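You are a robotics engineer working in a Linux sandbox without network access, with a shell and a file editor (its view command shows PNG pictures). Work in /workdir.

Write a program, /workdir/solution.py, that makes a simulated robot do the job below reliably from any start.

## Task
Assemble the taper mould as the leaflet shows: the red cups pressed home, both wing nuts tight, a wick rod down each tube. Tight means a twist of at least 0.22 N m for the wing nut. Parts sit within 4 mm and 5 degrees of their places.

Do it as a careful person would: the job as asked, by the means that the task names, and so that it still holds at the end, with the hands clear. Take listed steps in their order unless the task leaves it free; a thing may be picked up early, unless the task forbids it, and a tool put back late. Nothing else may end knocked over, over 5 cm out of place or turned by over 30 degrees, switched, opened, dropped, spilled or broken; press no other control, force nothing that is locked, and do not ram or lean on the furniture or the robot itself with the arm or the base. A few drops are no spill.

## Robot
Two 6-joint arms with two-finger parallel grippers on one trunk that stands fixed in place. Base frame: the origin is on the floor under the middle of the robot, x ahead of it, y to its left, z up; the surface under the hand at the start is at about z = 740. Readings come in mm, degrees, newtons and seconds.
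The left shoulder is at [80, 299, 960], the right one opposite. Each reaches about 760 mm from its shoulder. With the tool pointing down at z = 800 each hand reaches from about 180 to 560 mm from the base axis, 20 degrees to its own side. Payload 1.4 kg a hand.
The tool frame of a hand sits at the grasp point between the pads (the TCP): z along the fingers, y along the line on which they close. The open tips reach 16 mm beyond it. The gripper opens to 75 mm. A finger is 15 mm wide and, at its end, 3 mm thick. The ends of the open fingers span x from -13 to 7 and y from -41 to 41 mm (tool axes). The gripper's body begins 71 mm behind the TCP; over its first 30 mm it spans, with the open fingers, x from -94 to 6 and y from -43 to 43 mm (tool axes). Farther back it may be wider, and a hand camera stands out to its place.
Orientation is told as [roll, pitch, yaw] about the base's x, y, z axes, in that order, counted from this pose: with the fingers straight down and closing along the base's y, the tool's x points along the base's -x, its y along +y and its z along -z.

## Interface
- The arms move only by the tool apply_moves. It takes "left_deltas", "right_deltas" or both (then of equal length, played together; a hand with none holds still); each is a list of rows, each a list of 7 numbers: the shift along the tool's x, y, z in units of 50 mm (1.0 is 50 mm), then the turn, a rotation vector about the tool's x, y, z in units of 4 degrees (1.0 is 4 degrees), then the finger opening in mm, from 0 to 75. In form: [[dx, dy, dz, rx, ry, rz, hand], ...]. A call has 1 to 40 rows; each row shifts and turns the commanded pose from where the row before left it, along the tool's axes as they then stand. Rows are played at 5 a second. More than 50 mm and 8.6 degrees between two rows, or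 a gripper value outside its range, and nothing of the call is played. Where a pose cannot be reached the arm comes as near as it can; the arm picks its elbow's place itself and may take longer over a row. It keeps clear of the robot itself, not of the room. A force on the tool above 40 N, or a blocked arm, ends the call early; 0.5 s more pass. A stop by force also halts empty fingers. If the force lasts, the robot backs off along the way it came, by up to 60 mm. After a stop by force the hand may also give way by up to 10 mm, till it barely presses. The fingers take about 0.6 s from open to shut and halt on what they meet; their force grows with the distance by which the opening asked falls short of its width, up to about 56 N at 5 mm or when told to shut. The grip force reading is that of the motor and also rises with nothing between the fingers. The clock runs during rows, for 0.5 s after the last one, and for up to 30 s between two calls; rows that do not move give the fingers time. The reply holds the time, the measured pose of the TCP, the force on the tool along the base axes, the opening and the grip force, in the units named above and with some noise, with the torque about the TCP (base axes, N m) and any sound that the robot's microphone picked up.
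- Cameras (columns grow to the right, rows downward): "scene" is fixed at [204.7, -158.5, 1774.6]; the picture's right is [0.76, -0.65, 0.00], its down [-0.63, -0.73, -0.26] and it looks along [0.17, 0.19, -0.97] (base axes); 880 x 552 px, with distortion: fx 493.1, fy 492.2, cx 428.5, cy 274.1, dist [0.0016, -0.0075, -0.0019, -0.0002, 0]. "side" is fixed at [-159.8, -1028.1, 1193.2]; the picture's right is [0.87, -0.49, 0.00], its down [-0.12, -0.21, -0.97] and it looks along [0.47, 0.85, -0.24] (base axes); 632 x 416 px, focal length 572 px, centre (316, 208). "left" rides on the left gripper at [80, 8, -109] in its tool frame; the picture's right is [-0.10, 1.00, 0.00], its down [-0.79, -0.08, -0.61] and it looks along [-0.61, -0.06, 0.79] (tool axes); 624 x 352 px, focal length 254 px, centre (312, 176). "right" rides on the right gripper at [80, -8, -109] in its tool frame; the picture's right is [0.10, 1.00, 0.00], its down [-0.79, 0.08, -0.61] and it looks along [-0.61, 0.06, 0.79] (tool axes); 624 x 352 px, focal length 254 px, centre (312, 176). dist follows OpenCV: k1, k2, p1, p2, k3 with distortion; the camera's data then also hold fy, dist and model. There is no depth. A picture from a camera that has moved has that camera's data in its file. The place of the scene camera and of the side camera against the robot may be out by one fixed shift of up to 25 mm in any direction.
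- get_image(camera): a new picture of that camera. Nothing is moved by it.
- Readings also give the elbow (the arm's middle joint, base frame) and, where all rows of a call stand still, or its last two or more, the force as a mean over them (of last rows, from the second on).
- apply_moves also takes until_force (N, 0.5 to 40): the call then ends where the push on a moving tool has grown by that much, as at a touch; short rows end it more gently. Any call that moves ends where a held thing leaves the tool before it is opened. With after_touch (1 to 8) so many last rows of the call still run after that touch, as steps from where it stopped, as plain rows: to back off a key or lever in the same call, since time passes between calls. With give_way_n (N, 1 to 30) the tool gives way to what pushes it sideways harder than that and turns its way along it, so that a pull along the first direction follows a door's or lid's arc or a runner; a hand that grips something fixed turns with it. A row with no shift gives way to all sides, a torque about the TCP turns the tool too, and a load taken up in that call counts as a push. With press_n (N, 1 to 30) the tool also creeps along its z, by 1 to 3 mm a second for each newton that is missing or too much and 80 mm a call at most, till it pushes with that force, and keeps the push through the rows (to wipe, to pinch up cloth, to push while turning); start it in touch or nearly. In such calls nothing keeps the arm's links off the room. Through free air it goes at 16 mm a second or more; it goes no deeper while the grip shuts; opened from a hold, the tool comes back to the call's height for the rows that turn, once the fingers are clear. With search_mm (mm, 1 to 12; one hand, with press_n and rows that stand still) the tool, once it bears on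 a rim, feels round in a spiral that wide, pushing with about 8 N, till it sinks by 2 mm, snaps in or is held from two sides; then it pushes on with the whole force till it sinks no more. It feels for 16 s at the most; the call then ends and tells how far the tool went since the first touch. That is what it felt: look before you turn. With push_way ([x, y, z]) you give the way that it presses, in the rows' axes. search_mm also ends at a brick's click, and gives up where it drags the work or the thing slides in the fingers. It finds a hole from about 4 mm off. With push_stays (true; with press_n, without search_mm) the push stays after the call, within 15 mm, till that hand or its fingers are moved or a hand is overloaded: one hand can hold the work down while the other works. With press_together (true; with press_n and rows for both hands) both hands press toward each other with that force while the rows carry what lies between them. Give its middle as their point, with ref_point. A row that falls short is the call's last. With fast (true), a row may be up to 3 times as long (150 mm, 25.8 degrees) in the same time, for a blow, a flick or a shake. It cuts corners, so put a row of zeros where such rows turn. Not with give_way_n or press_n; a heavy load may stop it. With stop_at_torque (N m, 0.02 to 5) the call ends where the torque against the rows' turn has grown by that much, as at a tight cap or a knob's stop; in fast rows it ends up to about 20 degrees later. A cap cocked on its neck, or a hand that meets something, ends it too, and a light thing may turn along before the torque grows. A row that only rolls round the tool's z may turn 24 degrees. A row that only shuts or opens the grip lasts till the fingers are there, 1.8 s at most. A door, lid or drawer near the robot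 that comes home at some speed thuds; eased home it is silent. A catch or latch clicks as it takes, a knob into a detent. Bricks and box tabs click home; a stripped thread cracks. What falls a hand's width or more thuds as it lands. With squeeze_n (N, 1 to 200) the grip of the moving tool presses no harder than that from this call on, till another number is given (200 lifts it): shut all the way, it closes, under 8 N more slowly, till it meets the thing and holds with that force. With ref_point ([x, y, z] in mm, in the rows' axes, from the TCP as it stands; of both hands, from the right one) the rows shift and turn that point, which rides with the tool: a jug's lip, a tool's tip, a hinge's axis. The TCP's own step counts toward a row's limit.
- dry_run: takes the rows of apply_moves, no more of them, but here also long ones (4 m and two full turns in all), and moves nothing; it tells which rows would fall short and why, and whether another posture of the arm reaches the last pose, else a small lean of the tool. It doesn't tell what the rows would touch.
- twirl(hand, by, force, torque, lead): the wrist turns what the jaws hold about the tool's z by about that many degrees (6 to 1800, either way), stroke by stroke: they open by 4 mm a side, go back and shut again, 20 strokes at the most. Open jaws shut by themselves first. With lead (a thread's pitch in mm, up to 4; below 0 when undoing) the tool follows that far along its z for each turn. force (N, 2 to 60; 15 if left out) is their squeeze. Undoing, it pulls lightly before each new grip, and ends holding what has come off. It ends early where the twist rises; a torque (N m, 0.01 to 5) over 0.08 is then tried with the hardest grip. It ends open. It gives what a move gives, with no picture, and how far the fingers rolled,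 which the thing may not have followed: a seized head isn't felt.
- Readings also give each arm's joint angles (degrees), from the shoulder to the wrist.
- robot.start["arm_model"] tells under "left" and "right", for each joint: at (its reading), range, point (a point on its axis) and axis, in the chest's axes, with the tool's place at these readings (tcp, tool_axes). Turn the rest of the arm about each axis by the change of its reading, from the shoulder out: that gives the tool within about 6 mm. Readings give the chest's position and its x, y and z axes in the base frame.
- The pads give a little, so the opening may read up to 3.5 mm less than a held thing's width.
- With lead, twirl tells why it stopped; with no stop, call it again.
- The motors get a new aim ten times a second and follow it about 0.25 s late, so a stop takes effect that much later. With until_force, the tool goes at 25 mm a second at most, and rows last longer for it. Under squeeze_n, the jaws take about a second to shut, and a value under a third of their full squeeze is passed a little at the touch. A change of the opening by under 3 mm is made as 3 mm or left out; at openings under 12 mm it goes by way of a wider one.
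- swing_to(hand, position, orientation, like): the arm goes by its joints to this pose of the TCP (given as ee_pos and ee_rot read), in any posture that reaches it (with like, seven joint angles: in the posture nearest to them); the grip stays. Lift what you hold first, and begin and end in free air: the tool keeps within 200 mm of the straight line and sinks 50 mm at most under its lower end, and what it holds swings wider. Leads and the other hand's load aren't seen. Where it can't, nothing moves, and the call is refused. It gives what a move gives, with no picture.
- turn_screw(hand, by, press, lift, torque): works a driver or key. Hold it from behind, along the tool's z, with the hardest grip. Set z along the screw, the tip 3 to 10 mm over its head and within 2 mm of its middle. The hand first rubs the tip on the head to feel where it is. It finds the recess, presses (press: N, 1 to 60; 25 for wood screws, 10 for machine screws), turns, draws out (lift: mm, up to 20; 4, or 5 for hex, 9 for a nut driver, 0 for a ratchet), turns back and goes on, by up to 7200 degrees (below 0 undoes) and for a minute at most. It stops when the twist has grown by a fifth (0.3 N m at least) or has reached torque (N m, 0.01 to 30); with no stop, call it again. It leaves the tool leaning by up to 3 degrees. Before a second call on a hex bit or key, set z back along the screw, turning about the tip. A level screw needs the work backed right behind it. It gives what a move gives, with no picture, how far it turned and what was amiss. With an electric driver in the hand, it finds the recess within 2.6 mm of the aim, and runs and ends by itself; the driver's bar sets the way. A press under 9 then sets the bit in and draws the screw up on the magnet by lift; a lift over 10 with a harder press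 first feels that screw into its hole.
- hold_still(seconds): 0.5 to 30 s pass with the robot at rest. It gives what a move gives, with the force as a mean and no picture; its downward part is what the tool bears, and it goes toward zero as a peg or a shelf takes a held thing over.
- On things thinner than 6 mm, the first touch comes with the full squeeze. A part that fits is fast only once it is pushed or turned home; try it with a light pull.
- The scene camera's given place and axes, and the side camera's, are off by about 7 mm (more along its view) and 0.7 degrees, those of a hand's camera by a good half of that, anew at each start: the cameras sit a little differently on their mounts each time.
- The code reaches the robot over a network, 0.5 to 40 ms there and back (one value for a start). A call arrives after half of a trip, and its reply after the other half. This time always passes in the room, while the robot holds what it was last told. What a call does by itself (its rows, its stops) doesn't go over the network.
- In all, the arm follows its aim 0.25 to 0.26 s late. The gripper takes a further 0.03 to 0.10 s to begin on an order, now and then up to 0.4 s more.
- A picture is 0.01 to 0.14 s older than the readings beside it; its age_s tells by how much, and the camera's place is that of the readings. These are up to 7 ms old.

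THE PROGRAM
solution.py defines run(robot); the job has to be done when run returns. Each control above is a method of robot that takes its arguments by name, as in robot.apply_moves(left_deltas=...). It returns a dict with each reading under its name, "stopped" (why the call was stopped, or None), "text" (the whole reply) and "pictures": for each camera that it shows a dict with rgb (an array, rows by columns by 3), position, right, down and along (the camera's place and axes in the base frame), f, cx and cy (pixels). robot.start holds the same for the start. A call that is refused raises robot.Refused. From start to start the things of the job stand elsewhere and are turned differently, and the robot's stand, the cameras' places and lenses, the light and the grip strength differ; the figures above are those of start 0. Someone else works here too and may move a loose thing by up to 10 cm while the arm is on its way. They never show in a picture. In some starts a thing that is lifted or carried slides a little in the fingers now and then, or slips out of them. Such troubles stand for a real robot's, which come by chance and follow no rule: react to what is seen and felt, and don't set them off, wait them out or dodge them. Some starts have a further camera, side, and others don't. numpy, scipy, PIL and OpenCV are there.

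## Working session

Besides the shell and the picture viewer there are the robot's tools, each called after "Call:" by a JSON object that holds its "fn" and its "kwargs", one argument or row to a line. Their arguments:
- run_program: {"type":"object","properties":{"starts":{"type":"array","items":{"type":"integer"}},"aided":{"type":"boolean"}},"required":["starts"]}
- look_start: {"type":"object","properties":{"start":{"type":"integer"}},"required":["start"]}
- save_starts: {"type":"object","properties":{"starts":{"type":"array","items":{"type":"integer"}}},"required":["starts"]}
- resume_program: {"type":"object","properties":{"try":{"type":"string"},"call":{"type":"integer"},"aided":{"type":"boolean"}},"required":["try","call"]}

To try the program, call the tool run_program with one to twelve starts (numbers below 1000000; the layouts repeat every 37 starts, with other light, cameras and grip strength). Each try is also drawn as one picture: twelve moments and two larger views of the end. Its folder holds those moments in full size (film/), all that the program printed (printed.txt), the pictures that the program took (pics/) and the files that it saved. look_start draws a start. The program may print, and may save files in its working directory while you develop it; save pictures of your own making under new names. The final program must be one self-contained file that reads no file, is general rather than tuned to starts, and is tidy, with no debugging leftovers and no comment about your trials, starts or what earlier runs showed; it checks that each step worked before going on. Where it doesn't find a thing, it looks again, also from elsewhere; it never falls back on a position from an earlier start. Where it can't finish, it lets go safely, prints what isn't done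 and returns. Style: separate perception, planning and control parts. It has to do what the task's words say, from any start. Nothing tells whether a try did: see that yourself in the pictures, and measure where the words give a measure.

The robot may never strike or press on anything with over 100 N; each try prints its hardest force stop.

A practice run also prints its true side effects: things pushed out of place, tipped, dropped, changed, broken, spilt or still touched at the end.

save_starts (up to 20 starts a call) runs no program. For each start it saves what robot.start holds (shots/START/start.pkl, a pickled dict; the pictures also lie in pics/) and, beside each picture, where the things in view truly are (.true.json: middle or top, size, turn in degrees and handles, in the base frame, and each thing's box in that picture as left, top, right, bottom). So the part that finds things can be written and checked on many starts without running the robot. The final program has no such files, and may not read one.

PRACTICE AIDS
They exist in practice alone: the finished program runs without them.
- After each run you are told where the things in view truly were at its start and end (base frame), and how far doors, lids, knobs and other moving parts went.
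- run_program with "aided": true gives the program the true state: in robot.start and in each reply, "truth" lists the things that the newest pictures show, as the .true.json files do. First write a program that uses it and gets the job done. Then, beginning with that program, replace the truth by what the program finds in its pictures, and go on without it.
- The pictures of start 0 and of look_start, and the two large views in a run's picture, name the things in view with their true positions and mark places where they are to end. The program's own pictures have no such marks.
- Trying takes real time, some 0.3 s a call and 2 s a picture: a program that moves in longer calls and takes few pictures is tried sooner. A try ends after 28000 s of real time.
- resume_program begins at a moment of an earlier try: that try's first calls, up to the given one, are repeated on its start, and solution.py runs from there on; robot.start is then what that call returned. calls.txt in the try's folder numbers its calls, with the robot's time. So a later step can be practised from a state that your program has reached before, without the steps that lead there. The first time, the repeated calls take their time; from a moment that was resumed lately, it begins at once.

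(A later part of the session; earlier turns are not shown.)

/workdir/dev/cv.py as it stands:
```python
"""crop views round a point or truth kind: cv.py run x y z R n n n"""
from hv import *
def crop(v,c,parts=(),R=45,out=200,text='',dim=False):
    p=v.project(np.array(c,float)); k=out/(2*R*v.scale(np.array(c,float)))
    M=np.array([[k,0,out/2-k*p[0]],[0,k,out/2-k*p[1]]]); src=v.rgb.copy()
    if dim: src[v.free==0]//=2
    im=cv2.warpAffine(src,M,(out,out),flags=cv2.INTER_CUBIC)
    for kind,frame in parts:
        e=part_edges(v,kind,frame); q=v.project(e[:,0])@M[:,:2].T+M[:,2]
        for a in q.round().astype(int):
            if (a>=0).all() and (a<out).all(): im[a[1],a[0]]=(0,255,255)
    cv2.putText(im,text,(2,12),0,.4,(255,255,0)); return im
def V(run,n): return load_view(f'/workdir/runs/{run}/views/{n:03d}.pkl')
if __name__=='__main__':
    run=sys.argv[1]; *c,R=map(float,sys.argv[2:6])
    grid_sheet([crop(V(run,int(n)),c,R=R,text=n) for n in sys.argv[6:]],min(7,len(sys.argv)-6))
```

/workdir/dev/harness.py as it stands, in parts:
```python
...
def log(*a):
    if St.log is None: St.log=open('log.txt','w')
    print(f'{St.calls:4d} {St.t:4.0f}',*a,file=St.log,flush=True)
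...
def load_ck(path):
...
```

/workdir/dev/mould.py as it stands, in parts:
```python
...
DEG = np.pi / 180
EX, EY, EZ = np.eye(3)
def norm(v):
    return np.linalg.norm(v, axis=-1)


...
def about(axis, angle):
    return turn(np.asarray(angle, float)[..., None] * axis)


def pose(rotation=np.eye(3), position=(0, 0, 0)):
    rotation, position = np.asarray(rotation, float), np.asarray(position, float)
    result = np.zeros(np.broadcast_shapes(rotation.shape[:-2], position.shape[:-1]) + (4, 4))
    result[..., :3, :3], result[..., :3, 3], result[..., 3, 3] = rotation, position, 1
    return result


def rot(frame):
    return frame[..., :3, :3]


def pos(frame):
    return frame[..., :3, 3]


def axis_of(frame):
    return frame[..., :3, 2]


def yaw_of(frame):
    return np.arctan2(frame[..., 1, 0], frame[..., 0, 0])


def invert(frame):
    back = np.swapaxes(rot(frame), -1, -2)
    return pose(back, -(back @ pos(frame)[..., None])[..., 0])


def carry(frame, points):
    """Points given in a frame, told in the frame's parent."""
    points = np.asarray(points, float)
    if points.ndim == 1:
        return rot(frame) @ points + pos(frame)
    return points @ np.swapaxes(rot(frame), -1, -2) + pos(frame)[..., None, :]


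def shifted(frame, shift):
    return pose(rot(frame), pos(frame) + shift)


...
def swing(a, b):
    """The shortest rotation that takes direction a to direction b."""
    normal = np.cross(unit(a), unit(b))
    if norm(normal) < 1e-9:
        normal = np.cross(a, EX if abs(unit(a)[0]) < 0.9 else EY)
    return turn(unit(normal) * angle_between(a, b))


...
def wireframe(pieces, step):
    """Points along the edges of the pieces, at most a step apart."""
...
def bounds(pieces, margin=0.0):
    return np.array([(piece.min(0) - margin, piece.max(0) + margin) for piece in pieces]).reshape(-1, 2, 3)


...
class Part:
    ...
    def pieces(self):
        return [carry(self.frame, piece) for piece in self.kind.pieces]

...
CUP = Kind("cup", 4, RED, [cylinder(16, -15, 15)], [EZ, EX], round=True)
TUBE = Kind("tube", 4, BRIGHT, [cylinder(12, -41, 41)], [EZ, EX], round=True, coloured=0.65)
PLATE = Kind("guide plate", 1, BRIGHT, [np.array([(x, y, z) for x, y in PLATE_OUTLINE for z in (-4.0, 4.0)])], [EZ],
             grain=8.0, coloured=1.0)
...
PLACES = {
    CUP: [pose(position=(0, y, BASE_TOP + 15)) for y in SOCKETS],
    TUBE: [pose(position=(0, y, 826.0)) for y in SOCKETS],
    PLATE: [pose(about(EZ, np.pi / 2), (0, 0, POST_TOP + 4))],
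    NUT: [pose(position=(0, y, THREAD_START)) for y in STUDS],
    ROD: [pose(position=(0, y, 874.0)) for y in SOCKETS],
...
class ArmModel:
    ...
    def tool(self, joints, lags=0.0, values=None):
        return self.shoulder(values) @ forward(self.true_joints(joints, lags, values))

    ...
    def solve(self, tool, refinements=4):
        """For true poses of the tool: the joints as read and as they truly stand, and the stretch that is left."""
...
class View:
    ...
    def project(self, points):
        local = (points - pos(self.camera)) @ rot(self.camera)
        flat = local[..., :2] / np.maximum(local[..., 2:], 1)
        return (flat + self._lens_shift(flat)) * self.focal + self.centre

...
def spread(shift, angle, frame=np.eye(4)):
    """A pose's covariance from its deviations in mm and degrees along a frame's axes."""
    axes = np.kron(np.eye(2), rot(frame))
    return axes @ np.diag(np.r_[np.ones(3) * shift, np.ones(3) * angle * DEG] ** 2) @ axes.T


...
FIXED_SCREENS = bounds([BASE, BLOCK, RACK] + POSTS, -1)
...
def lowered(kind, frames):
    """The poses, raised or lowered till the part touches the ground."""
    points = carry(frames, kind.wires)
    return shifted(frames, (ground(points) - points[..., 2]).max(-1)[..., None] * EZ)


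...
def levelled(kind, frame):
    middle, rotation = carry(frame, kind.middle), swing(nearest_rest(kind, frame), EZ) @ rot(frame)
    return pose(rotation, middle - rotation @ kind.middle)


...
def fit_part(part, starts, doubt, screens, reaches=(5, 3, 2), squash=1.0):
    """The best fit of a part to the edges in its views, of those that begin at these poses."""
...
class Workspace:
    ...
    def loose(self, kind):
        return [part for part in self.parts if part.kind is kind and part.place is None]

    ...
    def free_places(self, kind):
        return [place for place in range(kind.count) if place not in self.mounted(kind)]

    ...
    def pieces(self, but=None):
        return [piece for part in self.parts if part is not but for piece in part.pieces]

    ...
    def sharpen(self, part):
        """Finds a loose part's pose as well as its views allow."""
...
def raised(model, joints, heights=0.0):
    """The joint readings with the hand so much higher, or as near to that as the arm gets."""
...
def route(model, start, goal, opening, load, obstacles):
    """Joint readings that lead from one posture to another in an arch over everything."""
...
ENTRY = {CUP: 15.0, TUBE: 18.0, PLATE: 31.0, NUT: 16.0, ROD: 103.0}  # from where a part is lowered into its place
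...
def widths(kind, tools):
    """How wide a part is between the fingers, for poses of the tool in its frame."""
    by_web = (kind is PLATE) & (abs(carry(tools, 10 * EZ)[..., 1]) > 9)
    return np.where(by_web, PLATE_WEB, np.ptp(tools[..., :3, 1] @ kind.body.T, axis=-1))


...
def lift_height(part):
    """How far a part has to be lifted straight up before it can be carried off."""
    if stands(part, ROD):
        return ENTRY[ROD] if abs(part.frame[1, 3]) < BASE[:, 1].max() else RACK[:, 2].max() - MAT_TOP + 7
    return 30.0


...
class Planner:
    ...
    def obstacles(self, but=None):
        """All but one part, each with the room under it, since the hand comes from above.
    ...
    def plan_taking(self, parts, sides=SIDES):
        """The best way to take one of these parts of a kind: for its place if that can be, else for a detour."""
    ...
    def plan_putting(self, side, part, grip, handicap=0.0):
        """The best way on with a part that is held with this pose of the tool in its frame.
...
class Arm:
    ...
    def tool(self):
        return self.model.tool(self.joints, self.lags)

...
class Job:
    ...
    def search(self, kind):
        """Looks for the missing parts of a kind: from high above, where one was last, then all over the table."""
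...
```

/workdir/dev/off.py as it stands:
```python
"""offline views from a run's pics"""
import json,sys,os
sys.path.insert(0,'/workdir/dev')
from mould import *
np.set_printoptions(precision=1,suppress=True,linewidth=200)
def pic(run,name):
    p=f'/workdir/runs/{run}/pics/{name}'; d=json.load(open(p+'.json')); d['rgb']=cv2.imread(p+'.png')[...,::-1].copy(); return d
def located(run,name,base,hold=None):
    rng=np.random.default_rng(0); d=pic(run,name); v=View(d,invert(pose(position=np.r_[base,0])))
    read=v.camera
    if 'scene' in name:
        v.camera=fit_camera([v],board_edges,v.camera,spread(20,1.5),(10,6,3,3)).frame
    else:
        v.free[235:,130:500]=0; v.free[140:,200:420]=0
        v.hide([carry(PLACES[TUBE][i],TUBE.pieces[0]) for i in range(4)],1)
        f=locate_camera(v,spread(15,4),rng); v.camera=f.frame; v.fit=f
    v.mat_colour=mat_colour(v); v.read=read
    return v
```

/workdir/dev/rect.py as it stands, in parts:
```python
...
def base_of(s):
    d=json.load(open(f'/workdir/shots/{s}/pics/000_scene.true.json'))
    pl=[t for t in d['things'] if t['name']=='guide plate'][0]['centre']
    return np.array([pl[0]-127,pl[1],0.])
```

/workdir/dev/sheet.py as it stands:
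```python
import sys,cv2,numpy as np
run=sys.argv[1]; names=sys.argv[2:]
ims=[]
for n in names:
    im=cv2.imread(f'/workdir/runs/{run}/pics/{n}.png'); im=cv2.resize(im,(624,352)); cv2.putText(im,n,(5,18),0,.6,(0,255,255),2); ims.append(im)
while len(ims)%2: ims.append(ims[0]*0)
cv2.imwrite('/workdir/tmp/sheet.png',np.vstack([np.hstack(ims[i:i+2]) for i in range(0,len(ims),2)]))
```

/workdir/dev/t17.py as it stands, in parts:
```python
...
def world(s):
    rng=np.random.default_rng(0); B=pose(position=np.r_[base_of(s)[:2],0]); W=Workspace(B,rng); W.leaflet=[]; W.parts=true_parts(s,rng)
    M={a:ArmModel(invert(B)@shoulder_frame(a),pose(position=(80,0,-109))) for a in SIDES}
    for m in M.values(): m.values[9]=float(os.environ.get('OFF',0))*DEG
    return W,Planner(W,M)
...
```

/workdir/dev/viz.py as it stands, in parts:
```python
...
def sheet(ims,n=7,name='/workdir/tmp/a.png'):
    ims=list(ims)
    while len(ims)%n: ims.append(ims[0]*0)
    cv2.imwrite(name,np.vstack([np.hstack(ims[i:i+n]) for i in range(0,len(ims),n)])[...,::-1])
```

```bash
cd /workdir/dev; cat > t93.py <<'EOF'
"""carry paths"""
from t17 import *
def carry_path(P,side,part,tool,grip,goal,h):
    m=P.models[side]; start=m.solve(shifted(tool,lift_height(part)*EZ))[0]; end=raised(m,m.solve(goal@grip)[0],h)
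    pts=part.kind.wires; lee=30*(part.kind is TUBE); load=carry(invert(grip),pts*(1,1,1+lee/abs(pts[:,2]).max()))
    path=route(m,start,end,widths(part.kind,grip),load,P.obstacles(but=part))
    return pos(m.tool(np.r_[start[None],path])@invert(grip)),(end-start)/DEG
if __name__=='__main__':
  for s in map(int,sys.argv[1:]):
    W,P=world(s); b=base_of(s)
    for k in (CUP,TUBE):
        n=0
        while W.free_places(k) and n<14:
            n+=1; tk=P.plan_taking(W.loose(k)); part=tk.part; W.parts.remove(part); W.held=part; pt=P.plan_putting(tk.side,part,tk.grip); W.held=None
            h=lift_height(Part(k,pt.goal)) if pt.place is None else ENTRY[k]+6+30*(k is TUBE)
            c,dj=carry_path(P,tk.side,part,tk.tool,tk.grip,pt.goal,h); W.parts.append(part)
            a,e=c[0,:2],c[-1,:2]; t=np.clip((c[:,:2]-a)@(e-a)/((e-a)@(e-a)+1e-6),0,1); off=norm(c[:,:2]-a-t[:,None]*(e-a)).max()
            print(s,k.name,tk.side,c[0].round(),c[-1].round(),f'off {off:.0f} minx {c[:,0].min():.0f} maxy {abs(c[:,1]).max():.0f} top {c[:,2].max():.0f} len {norm(np.diff(c,axis=0)).sum():.0f}',dj.round())
            if os.environ.get('V') and part.tilt>.5: print(c[::3].round().T)
            if pt.place is None:
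                f=pt.goal; P.used_rests.append(f)
                if k is CUP and axis_of(f)[2]>.7: f=pose(swing(axis_of(f),EZ)@rot(f),pos(f))
                part.frame=lowered(k,levelled(k,f))
            else: part.frame,part.place,part.fast=pt.goal,pt.place,True; P.used_rests=[]
EOF
V=1 OMP_NUM_THREADS=1 python3 t93.py 28
```

```text
28 cup right [-114.   59.  798.] [ -0. -78. 803.] off 8 minx -114 maxy 78 top 815 len 193 [-19.   7. -15.   8.  -0.  34.]
28 cup right [-91. -26. 798.] [ -0. -26. 803.] off 4 minx -91 maxy 30 top 815 len 106 [ -2.  13. -27.  13.  -0.  62.]
28 cup right [-138.  222.  798.] [  0.  26. 803.] off 14 minx -138 maxy 222 top 838 len 264 [-27.  -9.  15.  -6.  10.  25.]
28 cup left [ 48. 199. 798.] [ -0.  78. 803.] off 10 minx -3 maxy 199 top 910 len 293 [-12.   7. -14.  14. -17. -46.]
28 tube left [-11. 377. 824.] [  0.  78. 880.] off 35 minx -27 maxy 377 top 969 len 449 [-34.  23. -52.  29.   1.   4.]
28 tube left [-65. 283. 824.] [ -4.  29. 880.] off 39 minx -65 maxy 283 top 969 len 418 [-28.  42. -83.  48.  20.  39.]
28 tube left [-191.  289.  782.] [-90. 195. 795.] off 6 minx -191 maxy 289 top 819 len 177 [ -9.  21. -38.  17.  -0.   9.]
[[-191. -191. -173. -149. -127. -107.  -90.]
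 [ 289.  289.  277.  258.  238.  217.  195.]
 [ 782.  812.  818.  814.  808.  802.  795.]]
28 tube right [-90. 195. 795.] [ -0. -78. 880.] off 8 minx -90 maxy 195 top 959 len 415 [-27. -12.   0.  36.   8. 152.]
[[-90. -81. -73. -65. -57. -50. -43. -37. -31. -25. -19. -15. -10.  -6.  -3.  -1.  -0.]
 [195. 175. 155. 135. 115.  96.  77.  58.  40.  23.   6. -10. -26. -41. -55. -69. -78.]
 [795. 846. 898. 914. 920. 925. 931. 936. 941. 946. 950. 955. 959. 941. 923. 905. 890.]]
28 tube left [112. 422. 782.] [-120.   75.  824.] off 62 minx -120 maxy 422 top 966 len 606 [-16.  -4.  20.  16. -90. -25.]
[[ 112.  112.   98.   81.   61.   39.   16.   -6.   -5.   -4.  -31.  -97. -115. -120.]
 [ 422.  422.  384.  347.  310.  274.  239.  206.  170.  136.  110.  101.   81.   75.]
 [ 782.  806.  810.  819.  831.  848.  869.  894.  922.  953.  966.  917.  865.  834.]]
28 tube right [-120.   75.  824.] [  0. -26. 880.] off 11 minx -120 maxy 75 top 954 len 282 [-18.  11. -31.  21.  -3. -11.]
```

```bash
cd /workdir/dev; cat > t92.py <<'EOF'
from off import *
run='038_start183'; base=(460,-20)
V={n:located(run,n,base) for n in ('358_right','367_left','369_left','373_right','375_right','377_right')}
scr=np.r_[FIXED_SCREENS,bounds([carry(PLACES[TUBE][i],TUBE.pieces[0]) for i in range(4)],-1)]
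P=Part(PLATE,None,list(V.values()))
for t in range(-50,11,10):
  starts=[lowered(PLATE,pose(about(EY,t*DEG)@about(EZ,np.pi/2),(x,0,770))) for x in(68,74,80,86,92)]
  f=fit_part(P,starts,spread(6,6),scr,(9,5,3,2)); print(t,f.found,f.sought,pos(f.frame),axis_of(f.frame)*100,yaw_of(f.frame)/DEG, pos(lowered(PLATE,f.frame))[2])
  if t==-30: best=f.frame
ims=[]
for n,v in V.items():
    im=v.rgb[...,::-1].copy()
    for p in v.project(carry(best,wireframe(PLATE.pieces,4))): cv2.circle(im,tuple(np.round(p).astype(int)),0,(0,0,255),1)
    ims.append(im)
cv2.imwrite('../tmp/sheet.png',np.vstack([np.hstack(ims[i:i+2]) for i in range(0,6,2)]))
EOF
OMP_NUM_THREADS=1 python3 t92.py; ls ../runs/028_start139 ../runs/028_start139/views | head -20; grep -n "plate" ../runs/028_start139/log.txt | cut -c1-200 | head -20
```

```text
-50 482 735 [ 86.7  -2.4 766.1] [-44.8   1.5  89.4] 90.91249331747935 769.951438442463
-40 477 736 [ 86.6  -2.6 766.5] [-41.7   0.7  90.9] 91.0812513801365 768.2226981388602
-30 485 736 [ 86.6  -2.4 766.3] [-41.2   0.8  91.1] 91.09862966677667 768.1829019696899
-20 489 737 [ 86.7  -2.4 766.4] [-40.9   0.8  91.2] 91.08201351397271 768.1627726307016
-10 490 737 [ 86.7  -2.3 766.3] [-40.4   0.8  91.5] 91.09267654720894 768.041158172145
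0 470 734 [ 86.7  -2.1 766.5] [-38.6   0.6  92.3] 91.1294653654701 767.3222407802305
10 440 736 [ 86.5  -1.8 767.1] [-31.3  -0.5  95. ] 91.29283991352025 764.1630230326515
../runs/028_start139:
calls.txt
ck
film.png
log.txt
mould_used.py
printed.txt
rec.pkl
solution.py
views

../runs/028_start139/views:
000.pkl
001.pkl
002.pkl
003.pkl
004.pkl
005.pkl
006.pkl
007.pkl
349: 372  752 TAKE right plate [126.7   0.5 770.7] tilt 0 err [-0.3  0.5 -0.3] ttilt 0 tyaw -90 cost 58.9 slant 22 open 60
351: 374  758   revised plate [126.7   0.5 770.7] tilt 0 err [-0.3  0.5 -0.3] ttilt 0 tyaw -90
353: 376  760   revised plate [126.7   0.5 770.7] tilt 0 err [-0.3  0.5 -0.3] ttilt 0 tyaw -90
356: 382  773   LOSE plate [126.7   0.5 770.7] tilt 0 err [ 6.7 -0.5 -0.3] ttilt 0 tyaw -86
357: 382  773 INTERR Trying again: the fingers shut to 0.0 mm on the guide plate.
359: 384  777 SEARCH guide plate
360: 386  782  searched guide plate missing False
362: 386  782 TAKE left plate [120.2   1.5 770.9] tilt 0 err [ 0.2  0.5 -0.1] ttilt 0 tyaw -86 cost 21.9 slant 47 open 61
365: 388  789   revised plate [120.3   1.7 770.6] tilt 0 err [ 0.3  0.7 -0.4] ttilt 0 tyaw -86
367: 390  790   revised plate [120.3   1.4 770.7] tilt 0 err [ 0.3  0.4 -0.3] ttilt 0 tyaw -86
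370: 396  804   LOSE plate [120.3   1.4 770.7] tilt 0 err [ 2.3  0.4 -0.3] ttilt 0 tyaw -85
371: 396  804 INTERR Trying again: the fingers shut to 0.0 mm on the guide plate.
373: 398  808 SEARCH guide plate
374: 400  814  searched guide plate missing False
376: 400  814 TAKE left plate [117.7   1.7 771. ] tilt 0 err [ 0.7  0.7 -0. ] ttilt 0 tyaw -85 cost 20.3 slant 33 open 61
378: 402  820   revised plate [117.7   1.7 771. ] tilt 0 err [ 0.7  0.7 -0. ] ttilt 0 tyaw -85
380: 404  821   revised plate [117.7   1.7 771. ] tilt 0 err [ 0.7  0.7 -0. ] ttilt 0 tyaw -85
383: 410  835   LOSE plate [117.7   1.7 771. ] tilt 0 err [ 4.7  0.7 -0. ] ttilt 0 tyaw -83
384: 410  835 INTERR Trying again: the fingers shut to 0.0 mm on the guide plate.
386: 412  838 SEARCH guide plate
```

View /workdir/tmp/sheet.png

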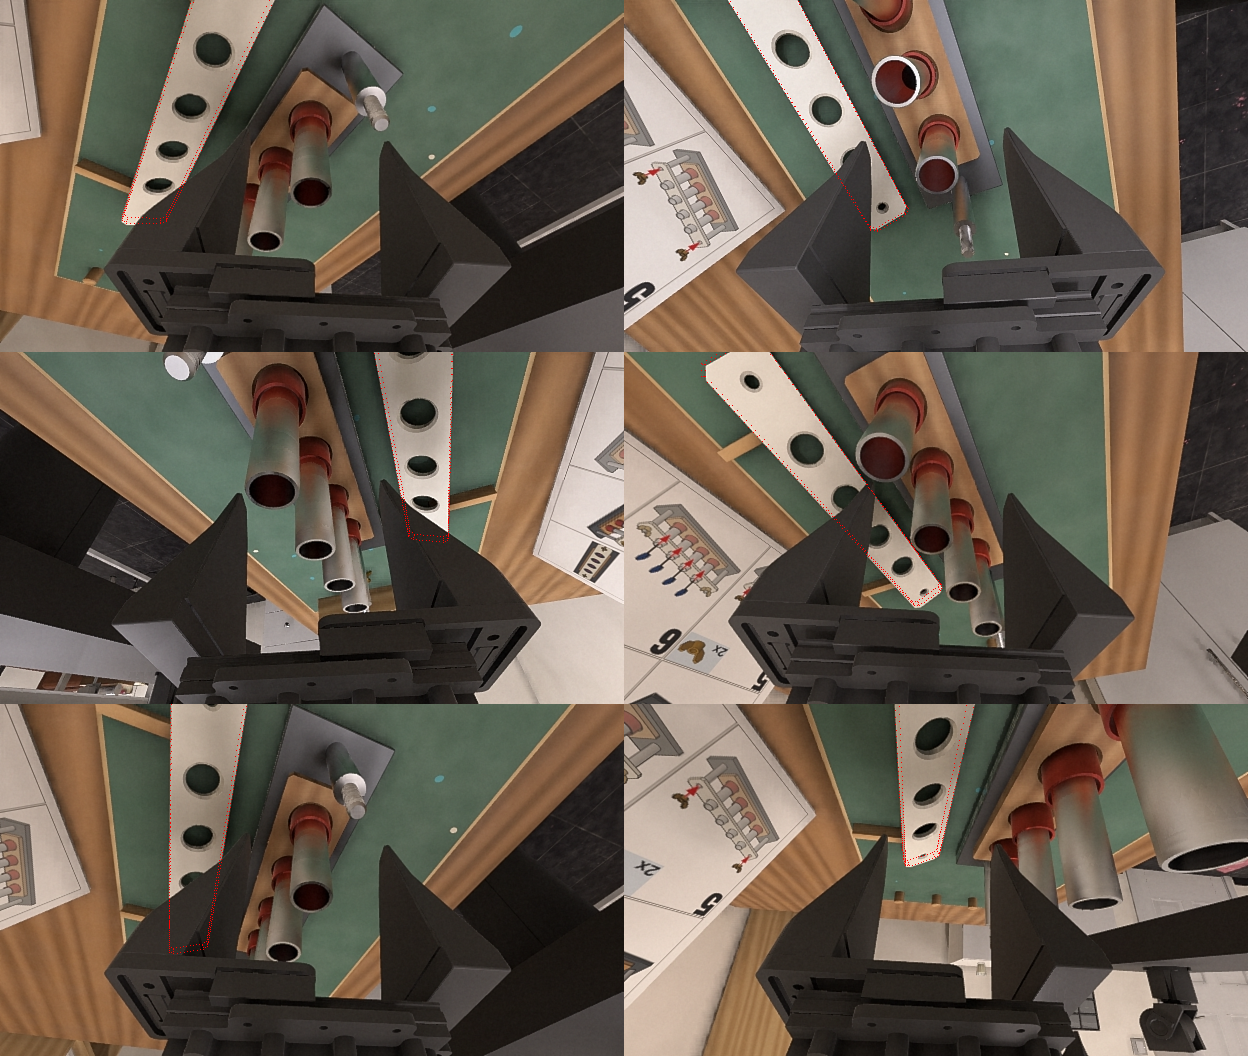

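```bash
cd /workdir; python3 dev/sheet.py 038_start176 406_right 410_left 413_right 415_right 419_right 424_right; cat dev/lose.py | head -40; cat dev/full.py; cat dev/t90.py
```

```text
"""lose.py run... : crops of views in which parts were dropped"""
from cv import *
import re
tiles=[]
for run in sys.argv[2:]:
    L=open(f'/workdir/runs/{run}/log.txt').read().split('\n'); seen=[]
    for i,l in enumerate(L):
        m=re.search(r'LOSE (\w+) \[([^\]]*)\] tilt (\d+)',l)
        if not m or not re.search(sys.argv[1],l): continue
        nxt=next((x for x in L[i+1:i+5] if 'LOSE' not in x),'')
        k=re.search(r'look(\d+)',nxt)
        if not k: continue
        c=np.array(m[2].split(),float); n=int(k[1]); v=V(run,n)
        if any(norm(c-a)<2 and norm(pos(v.camera)-b)<10 for a,b in seen): continue
        seen.append((c,pos(v.camera)))
        prev=V(run,n-1).parts if n else []
        kind=NAME[m[1]]; P=[(kk,f) for kk,f,_ in prev if kk is kind and norm(centre(kk,f)-c)<12]
        e=''
        if P:
            scr=np.r_[FIXED_SCREENS,bounds([carry(f,p) for kk,f,_ in prev if f is not P[0][1] for p in kk.pieces],-1)]
            e=' %.2f %.2f'%evidence(v,Part(*P[0]),scr)
        tiles.append(crop(v,c,P[:1],R=65,out=220,text=f'{run[-3:]}:{n}{e} s{v.scale(c):.1f}',dim=True))
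grid_sheet(tiles[:28],7)
import sys
sys.path.insert(0,'/workdir/dev')
from harness import *
install()
def run(robot):
    robot=spy(robot)
    go(Job(robot,look_for_board(robot)),True)
# Monte Carlo: fallen parts, can they be taken?
from harness import *
import glob,re,time
kindname,N,seed=sys.argv[1],int(sys.argv[2]),int(sys.argv[3]); kind=NAME[kindname]; rng=np.random.default_rng(seed)
def stage_ck(run):
    L=open(run+'/log.txt').read().split('\n'); ck=None; cks=[]
    for l in L:
        if 'checkpoint' in l: ck=l.split()[-1]
        if re.search(r'TAKE \w+ '+kindname,l): cks.append(ck)
    return run+'/ck/'+cks[len(cks)//2]+'.pkl'
def fallen(W,part):
    while True:
        lo,hi={'rod':((-140,-370),(160,110)),'nut':((-140,-330),(160,170)),'tube':((-140,-110),(160,370)),'cup':((-140,-110),(160,370))}[kindname]
        xy=rng.uniform(lo,hi); up={'rod':ROD.rests[int(rng.random()<.15)],'nut':NUT.rests[rng.integers(4)],'tube':EX,'cup':CUP.rests[int(rng.random()<.7)]}[kindname]
        R=about(EZ,rng.uniform(0,7))@swing(up,EZ); f=pose(R,np.r_[xy,760]-R@kind.middle); f=lowered(kind,f)
        P=carry(f,kind.wires)
        if (ground(P)==MAT_TOP).all() and Obstacles([p for q in W.parts if q is not part for p in q.pieces]+FIXTURES+[BASE]+RESTS,[]).gaps(np.pad(P,((0,0),(0,1)))[None])[0]>0.3: return f
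if __name__=='__main__':
  runs=sorted(glob.glob('/workdir/runs/037_start*')); res=[]
  for n in range(N):
    run=runs[n%12]; job,_,base=load_ck(stage_ck(run)); W=job.workspace; W.held=None
    for q in W.loose(kind)[:1]: W.parts.remove(q)
    part=Part(kind,None,assurance=1.0); part.frame=fallen(W,part); W.parts.append(part); t=time.process_time()
    T=job.planner.plan_taking([part]); res.append(T.cost)
    if T.cost>60: print(run[-3:],base[:2],'mid',part.middle,'axis',axis_of(part.frame),'cost %.0f'%T.cost,'cpu %.1f'%(time.process_time()-t),flush=True)
  res=np.array(res); print(kindname,'inf',np.isinf(res).mean(),'>60',(res>60).mean(),'>30',(res>30).mean())
```

View /workdir/tmp/sheet.png

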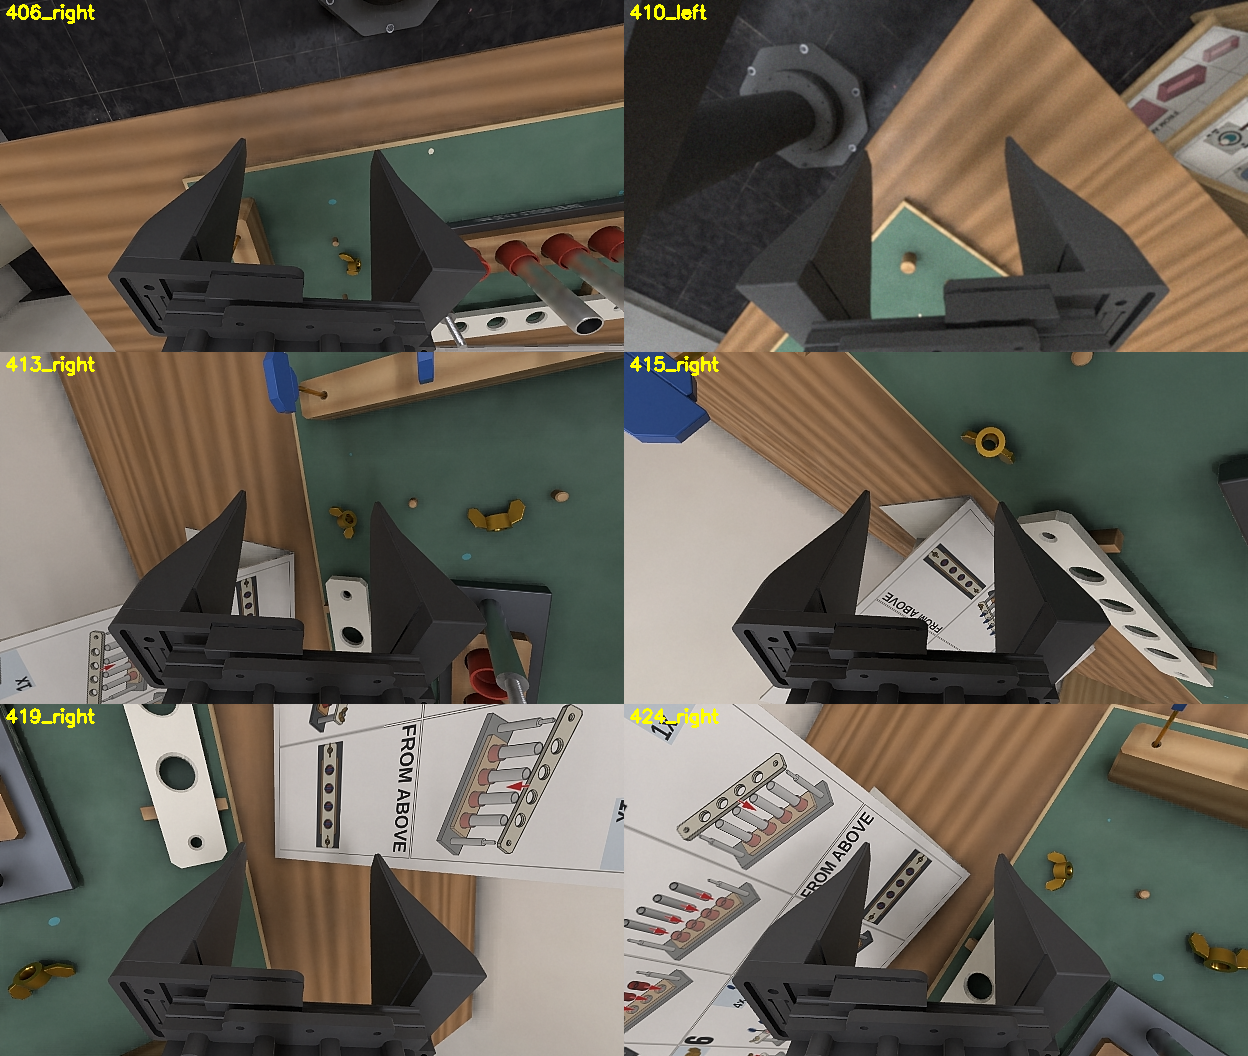

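```bash
cd /workdir/dev; cat ed.py; sed -n '/^def fit_pose/,/^def edge_equations/p;/^def spread/,$p;/^def search_edges/,/^@/p;/^def silhouette_edges/,/^def search/p' src/d_edges.py; grep -n "FIXED_SCREENS" src/e_board.py; cat t91.py | head -30; grep -n "plate" ../runs/028_start139/log.txt | cut -c1-170 | tail -12;  grep -n "plate" ../runs/030_start134/log.txt | cut -c1-170 | tail -12
```

```text
def sub(p,*pairs):
    p=p if '/' in p else '/workdir/dev/src/'+p.replace('.py','')+'.py'
    s=open(p).read()
    for a,b in zip(pairs[::2],pairs[1::2]):
        assert s.count(a)>=1,(p,a); s=s.replace(a,b,1)
    open(p,'w').write(s)
def between(p,a,b,new):
    p=p if '/' in p else '/workdir/dev/src/'+p.replace('.py','')+'.py'
    s=open(p).read(); i=s.index(a); j=len(s) if b is None else s.index(b,i+1); open(p,'w').write(s[:i]+new+s[j:])
def silhouette_edges(view, pieces, contrast, spacing=2.5):
    """Samples along the outline that a set of convex pieces has in a view."""
    outlines, edges = [], []
    for piece in pieces:
        pixels = view.project(piece).astype(np.float32)
        order = cv2.convexHull(pixels, clockwise=True, returnPoints=False)[:, 0]
        ring, flat = piece[np.r_[order, order[0]]], pixels[np.r_[order, order[0]]]
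        run = np.r_[0, np.cumsum(norm(np.diff(flat, axis=0)))]
        stations = np.linspace(0, run[-1], int(np.clip(run[-1] / spacing, 8, 120)), endpoint=False)
        side = np.minimum(np.searchsorted(run, stations, "right") - 1, len(order) - 1)
        share = ((stations - run[side]) / (run[side + 1] - run[side] + 1e-9))[:, None]
        way = ring[side + 1] - ring[side]
        edges.append(np.stack(np.broadcast_arrays(ring[side] + share * way, unit(way), contrast), 1))
        outlines.append(flat)
    for i, own in enumerate(edges):
        pixels = view.project(own[:, 0])
        for flat in outlines[:i] + outlines[i + 1:]:
            way = unit(np.diff(flat, axis=0))
            offset = pixels[:, None] - flat[:-1]
            outside = (offset[..., 1] * way[:, 0] - offset[..., 0] * way[:, 1]).max(1) > 0.7
            own, pixels = own[outside], pixels[outside]
        edges[i] = own
    return np.concatenate(edges)


def search_edges(view, edges, reach):
def search_edges(view, edges, reach):
    """Looks for each edge within some pixels; gives the pixels found, the normals, and the steps' heights."""
    pixels = view.project(edges[:, 0])
    along = unit(view.project(edges[:, 0] + 0.1 * edges[:, 1]) - pixels)
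    normals = np.stack([-along[:, 1], along[:, 0]], 1)
    offsets = np.arange(-reach - 3, reach + 3.01, 0.5)
    lines = pixels[:, None] + offsets[:, None] * normals[:, None]
    strips = [cv2.remap(view.rgb, (lines + k * along[:, None]).astype(np.float32), None, cv2.INTER_LINEAR,
                        borderMode=cv2.BORDER_REPLICATE) for k in (-1, 0, 1)]
    profile = np.mean(strips, 0, dtype=np.float32)
    cue = np.einsum("nsc,nc->ns", np.log(profile + 12), edges[:, 2])
    steps = cue[:, 9:-3] - cue[:, 3:-9]
    best = np.argmax(np.minimum(steps, 1.2) * (1 - 0.5 * (offsets[6:-6] / reach) ** 2), 1)
    rows, near = np.arange(len(edges)), np.arange(-4, 5)
    light = profile[rows[:, None], best[:, None] + 6 + near] ** 2.2
    inside, outside = light[:, 0], light[:, -1]
    own_share = (outside * inside).sum(1) / ((inside * inside).sum(1) + 1e-6)
    by_colour = abs(edges[:, 2].sum(1)) < 1e-6
    change = outside - inside * np.where(by_colour, own_share, 1)[:, None]
    slope = np.einsum("nkc,nc->nk", light[:, 2:] - light[:, :-2], change)
    slope = np.maximum(slope - 0.4 * slope.max(1, keepdims=True), 0) + 1e-9
    found = pixels + (offsets[best + 6] + 0.5 * (slope @ near[1:-1]) / slope.sum(1))[:, None] * normals
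    return found, normals, steps[rows, best] * view.shows_pixels(found)


@dataclass
def fit_pose(views, outline, start, doubt, reaches, guess=None):
    """Moves a frame till the edges that outline(view, frame) gives lie on those in the pictures.

    The frame is believed to be near start, with the covariance doubt.
    """
    fit, prior = Fit(start if guess is None else guess, np.zeros((6, 6))), np.linalg.inv(doubt)
    for reach in reaches:
        matches, fit.sought = [], 0
        for view in views:
            edges = outline(view, fit.frame)
            edges = edges[view.shows(edges[:, 0])]
            fit.sought += len(edges)
            if len(edges):
                pixels, normals, steps = search_edges(view, edges, reach)
                seen = steps > 0.15
                matches.append((view, carry(invert(fit.frame), edges[seen, 0]), pixels[seen], normals[seen]))
        if not matches:
            fit.found = 0
            break
        tolerance = max(0.6, reach / 4)
        for _ in range(3):
            errors, slopes = map(np.concatenate, zip(*(edge_equations(fit.frame, *match) for match in matches)))
            weighted = slopes.T / (1 + (errors / tolerance) ** 2) ** 2 / tolerance ** 2
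            fit.information, fit.found = weighted @ slopes, int((abs(errors) < 1).sum())
            pull = weighted @ errors + prior @ difference(start, fit.frame)
            fit.frame = nudged(fit.frame, np.linalg.solve(fit.information + prior, pull))
    step = difference(fit.frame, start)
    fit.surprise = step @ prior @ step
    return fit


def edge_equations(frame, view, local_points, pixels, normals):
def spread(shift, angle, frame=np.eye(4)):
    """A pose's covariance from its deviations in mm and degrees along a frame's axes."""
    axes = np.kron(np.eye(2), rot(frame))
    return axes @ np.diag(np.r_[np.ones(3) * shift, np.ones(3) * angle * DEG] ** 2) @ axes.T
5:FIXED_SCREENS = bounds([BASE, BLOCK, RACK] + POSTS, -1)
27:    return edges[~view.behind(edges[:, 0], FIXED_SCREENS)]
from t90 import *
def wire_grips(part,margin=-0.5):
    yaw,skew,tilt,d=grid((0,180,20,-20,160,200),(0,-12,12,-24,24,-36,36),range(-48,49,8),(-24,-40,-56,-72,-88))
    R=tool_attitudes(yaw+np.arctan2(*axis_of(part.frame)[1::-1])/DEG,skew,tilt)
    pts=carry(part.frame,d[:,None]*EZ)
    # lowest pad corner 3 mm inside
    low=FINGER_PAD[(R@FINGER_PAD.T)[:,2].argmin(1)]
    tools=pose(R,pts)@pose(position=-low)
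    tools=shifted(tools,(0.3-tip_clearance(tools,10.+0*d))[:,None]*EZ)
    return Grips(invert(part.frame)@tools,abs(skew)/12.+abs(d)/40.)
runs=sorted(glob.glob('/workdir/runs/037_start*'))
for n in range(N):
    run=runs[n%12]; job,_,base=load_ck(stage_ck(run)); W=job.workspace; W.held=None; P=job.planner
    for q in W.loose(kind)[:1]: W.parts.remove(q)
    part=Part(kind,None,assurance=1.0); part.frame=fallen(W,part); W.parts.append(part)
    T=P.plan_taking([part])
    if T.cost>60:
        ob=P.obstacles(but=part); s=f'{run[-3:]} {base[:2]} mid {part.middle[:2]} ax {axis_of(part.frame)[:2]} cost {T.cost:.0f} take'
        for g in [GRIPS[kind],pinches(part,True)]: s+=' %.0f'%min(P.takings(side,part,g,ob)[0].min(initial=np.inf) if len(g.costs) else np.inf for side in SIDES)
        if kind is ROD:
            g=wire_grips(part); tools=part.frame@g.tools
            s+=' wire %.0f'%min(P.rate(side,tools[:,None],12.,30,ob,g.costs[:,None],keep=60)[0][0] for side in SIDES)
        print(s,flush=True)
467: 504 1098 INTERR Trying again: the guide plate doesn't go in.
470: 508 1103   look118 r 69/72 s3 m[ 0.5 -0.  -0.1] cpu0.4 hf 100/179 s9 d[-0. -0.  0.  0.  0.  0.] held plate [ -4.9   4.1 890.6] tilt 2 err [ 0.1  0.1 -0.4] ttilt 16 t
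472: 513 1112   look119 r 61/64 s2 m[ 0.  -0.  -0.4] cpu0.1 hf 98/181 s0 d[ 0.5  0.   0.   0.4  0.  -0.1] held plate [ -2.8  -2.6 875.6] tilt 1 err [ 0.2 -0.6 -0.4] ttilt
474: 518 1120   look120 r 62/66 s2 m[ 0.1 -0.  -0.3] cpu0.1 hf 97/181 s0 d[ 0.4  0.1  0.   0.3  0.1 -0.1] held plate [ -2.4  -0.6 876. ] tilt 1 err [-0.4  0.4 -0. ] ttilt
485: 528 1175 INTERR Trying again: the guide plate doesn't go in.
489: 532 1180   look121 r 66/68 s4 m[ 0.5 -0.1 -0. ] cpu0.1 hf 98/181 s4 d[ 1.   0.6 -1.6  0.7 -0.3 -0.7] held plate [ -3.2   0.2 883.4] tilt 0 err [-0.2  1.2 -1.6] ttilt
491: 537 1188   look122 r 62/65 s2 m[ 0.1 -0.  -0.3] cpu0.1 hf 104/181 s5 d[-0. -0.  0.  0.  0.  0.] held plate [ -4.8  -3.3 876.2] tilt 1 err [ 0.2 -1.3  0.2] ttilt 12 t
493: 542 1197   look123 r 62/64 s1 m[ 0.2 -0.  -0. ] cpu0.1 hf 104/181 s0 d[-0.1  0.  -0.   0.3 -0.  -0.1] held plate [ -2.6  -1.5 874.4] tilt 1 err [-0.6 -0.5 -0.6] ttil
496: 545 1204   look124 r 80/83 s1 m[ 0.  -0.1 -0.1] cpu0.1 hf 90/180 s0 d[-0.4  0.  -0.2  0.2 -0.2 -0.1] held plate [  0.1  -0.6 850.3] tilt 1 err [ 0.1 -1.6 -0.7] ttilt
497: 546 1205   let go plate [  0.1  -0.6 850.3] tilt 1 err [-0.9 -0.6  1.3] ttilt 0 tyaw -90 tcp [ -1.1 -62.4 857.8] sl 17 F [0.8 0.2 0.3] M [-2  3  2] w 55.6 g 0
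499: 548 1207   confirm guide plate yaw 90 ev 0.48 0.63 0.77 plate [  0.   0. 849.] tilt 0 err [-1.  0.  0.] ttilt 0 tyaw -90
991:1153 2640    * 0 plate [  0.   0. 849.] tilt 0 err [0. 0. 0.] ttilt 0 tyaw -90
555: 551 1253   look150 r 64/70 s0 m[-0.   0.  -0.1] cpu0.9 hf 26/144 s3 d[-0.4 -0.7  1.  -0.1  1.6  0.3] held plate [   0.2 -172.1  801.9] tilt 0 n=00024
558: 554 1259   look151 r 58/61 s0 m[ 1.  -5.9  0.7] cpu1.3 hf 12/148 s1 d[ 0.4  0.1  0.  -0.5 -0.5 -0.8] held plate [   4.7 -106.8  903.7] tilt 17 n=00024
562: 559 1269   look152 r 59/61 s0 m[ 1.  -6.1  1.1] cpu1.4 hf 12/148 s0 d[-0.1 -0.2  0.1  0.1 -0.5  0. ] held plate [  -0.1 -105.9  908. ] tilt 17 n=00024
566: 564 1280   look153 r 58/60 s1 m[ 0.8 -6.2  0.7] cpu1.3 hf 16/148 s1 d[ 0.1  0.2  0.3  0.2 -0.6  1. ] held plate [   1.3 -105.2  906. ] tilt 17 n=00024
570: 569 1290   look154 r 59/61 s0 m[ 0.9 -5.8  1.1] cpu1.4 hf 21/149 s1 d[ 0.1  0.   0.4  0.1 -1.5  0.7] held plate [  -0.4 -104.9  908.7] tilt 17 n=00024
574: 574 1300   look155 r 59/61 s0 m[ 0.9 -6.2  0.9] cpu1.1 hf 20/149 s1 d[-0.1  0.  -0.3  0.2 -1.1  0.9] held plate [  -0.5 -104.6  908.7] tilt 17 n=00024
579: 579 1312   look156 r 35/57 s6 m[-0. -0.  0.] cpu0.8 hf 15/147 s1 d[-0.6  0.3  0.2 -0.1 -0.3 -0.5] held plate [-124.   145.   793.4] tilt 2 n=00024
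582: 582 1319   let go plate [-120.9  149.5  764.4] tilt 0 tcp [-120.8  148.8  769.9] sl 15 F [0.3 0.7 0.6] M [-1  0  1] w 53.9 g 0
591: 597 1356   LOSE plate [-120.9  149.5  757. ] tilt 0
635: 637 1443   LOSE plate [ 23.8 433.1 757. ] tilt 0
648: 644 1478   LOSE plate [-33.3 259.  757. ] tilt 0 err [-12.3 -19.  -11. ] ttilt 31 tyaw 50
1084:1167 2430    * None plate [-65.9 199.7 757. ] tilt 0
```

```bash
cd /workdir/dev; cat > t94.py <<'EOF'
from harness import *
import glob,re
for run in sorted(glob.glob('/workdir/runs/037_start*')):
    L=open(run+'/log.txt').read().split('\n'); ck=None; out=run[-3:]
    for l in L:
        if 'checkpoint' in l: ck=l.split()[-1]
        if re.search(r'TAKE \w+ plate',l):
            job,_,base=load_ck(run+'/ck/'+ck+'.pkl'); W=job.workspace
            for p in W.loose(PLATE):
                p.sharp=False; W.sharpen(p); out+=f'  {p.middle} {p.clarity:.2f} n{len(p.views)}'
    print(out,flush=True)
EOF
OMP_NUM_THREADS=1 python3 t94.py
```

```text
160  [127.   -0.3 770.4] 0.63 n3  [-119.7   46.9  757. ] 0.63 n0
161  [126.5  -1.1 770.8] 0.41 n3  [-102.7  -75.   757. ] 0.48 n0
162  [127.    0.3 770.7] 0.72 n3  [-118.7   42.4  757. ] 0.68 n0
163  [126.9   0.3 770.5] 0.71 n3
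164  [126.9  -0.6 770.5] 0.60 n3
165  [126.2   0.4 771.1] 0.70 n3  [-121.2   75.   757. ] 0.59 n0
166  [127.4   0.4 770.3] 0.68 n3  [-120.2  -30.   757. ] 0.61 n0
167  [126.8  -1.  770.5] 0.73 n3  [-120.6  119.7  757. ] 0.69 n0
168  [126.8   0.1 770.7] 0.63 n3  [-118.     2.6  757. ] 0.60 n0
169  [126.8  -0.5 770.4] 0.66 n3
170  [126.8   0.7 770.7] 0.71 n3
171  [126.8   0.2 770.7] 0.71 n3  [-117.6   76.7  757. ] 0.64 n0
```

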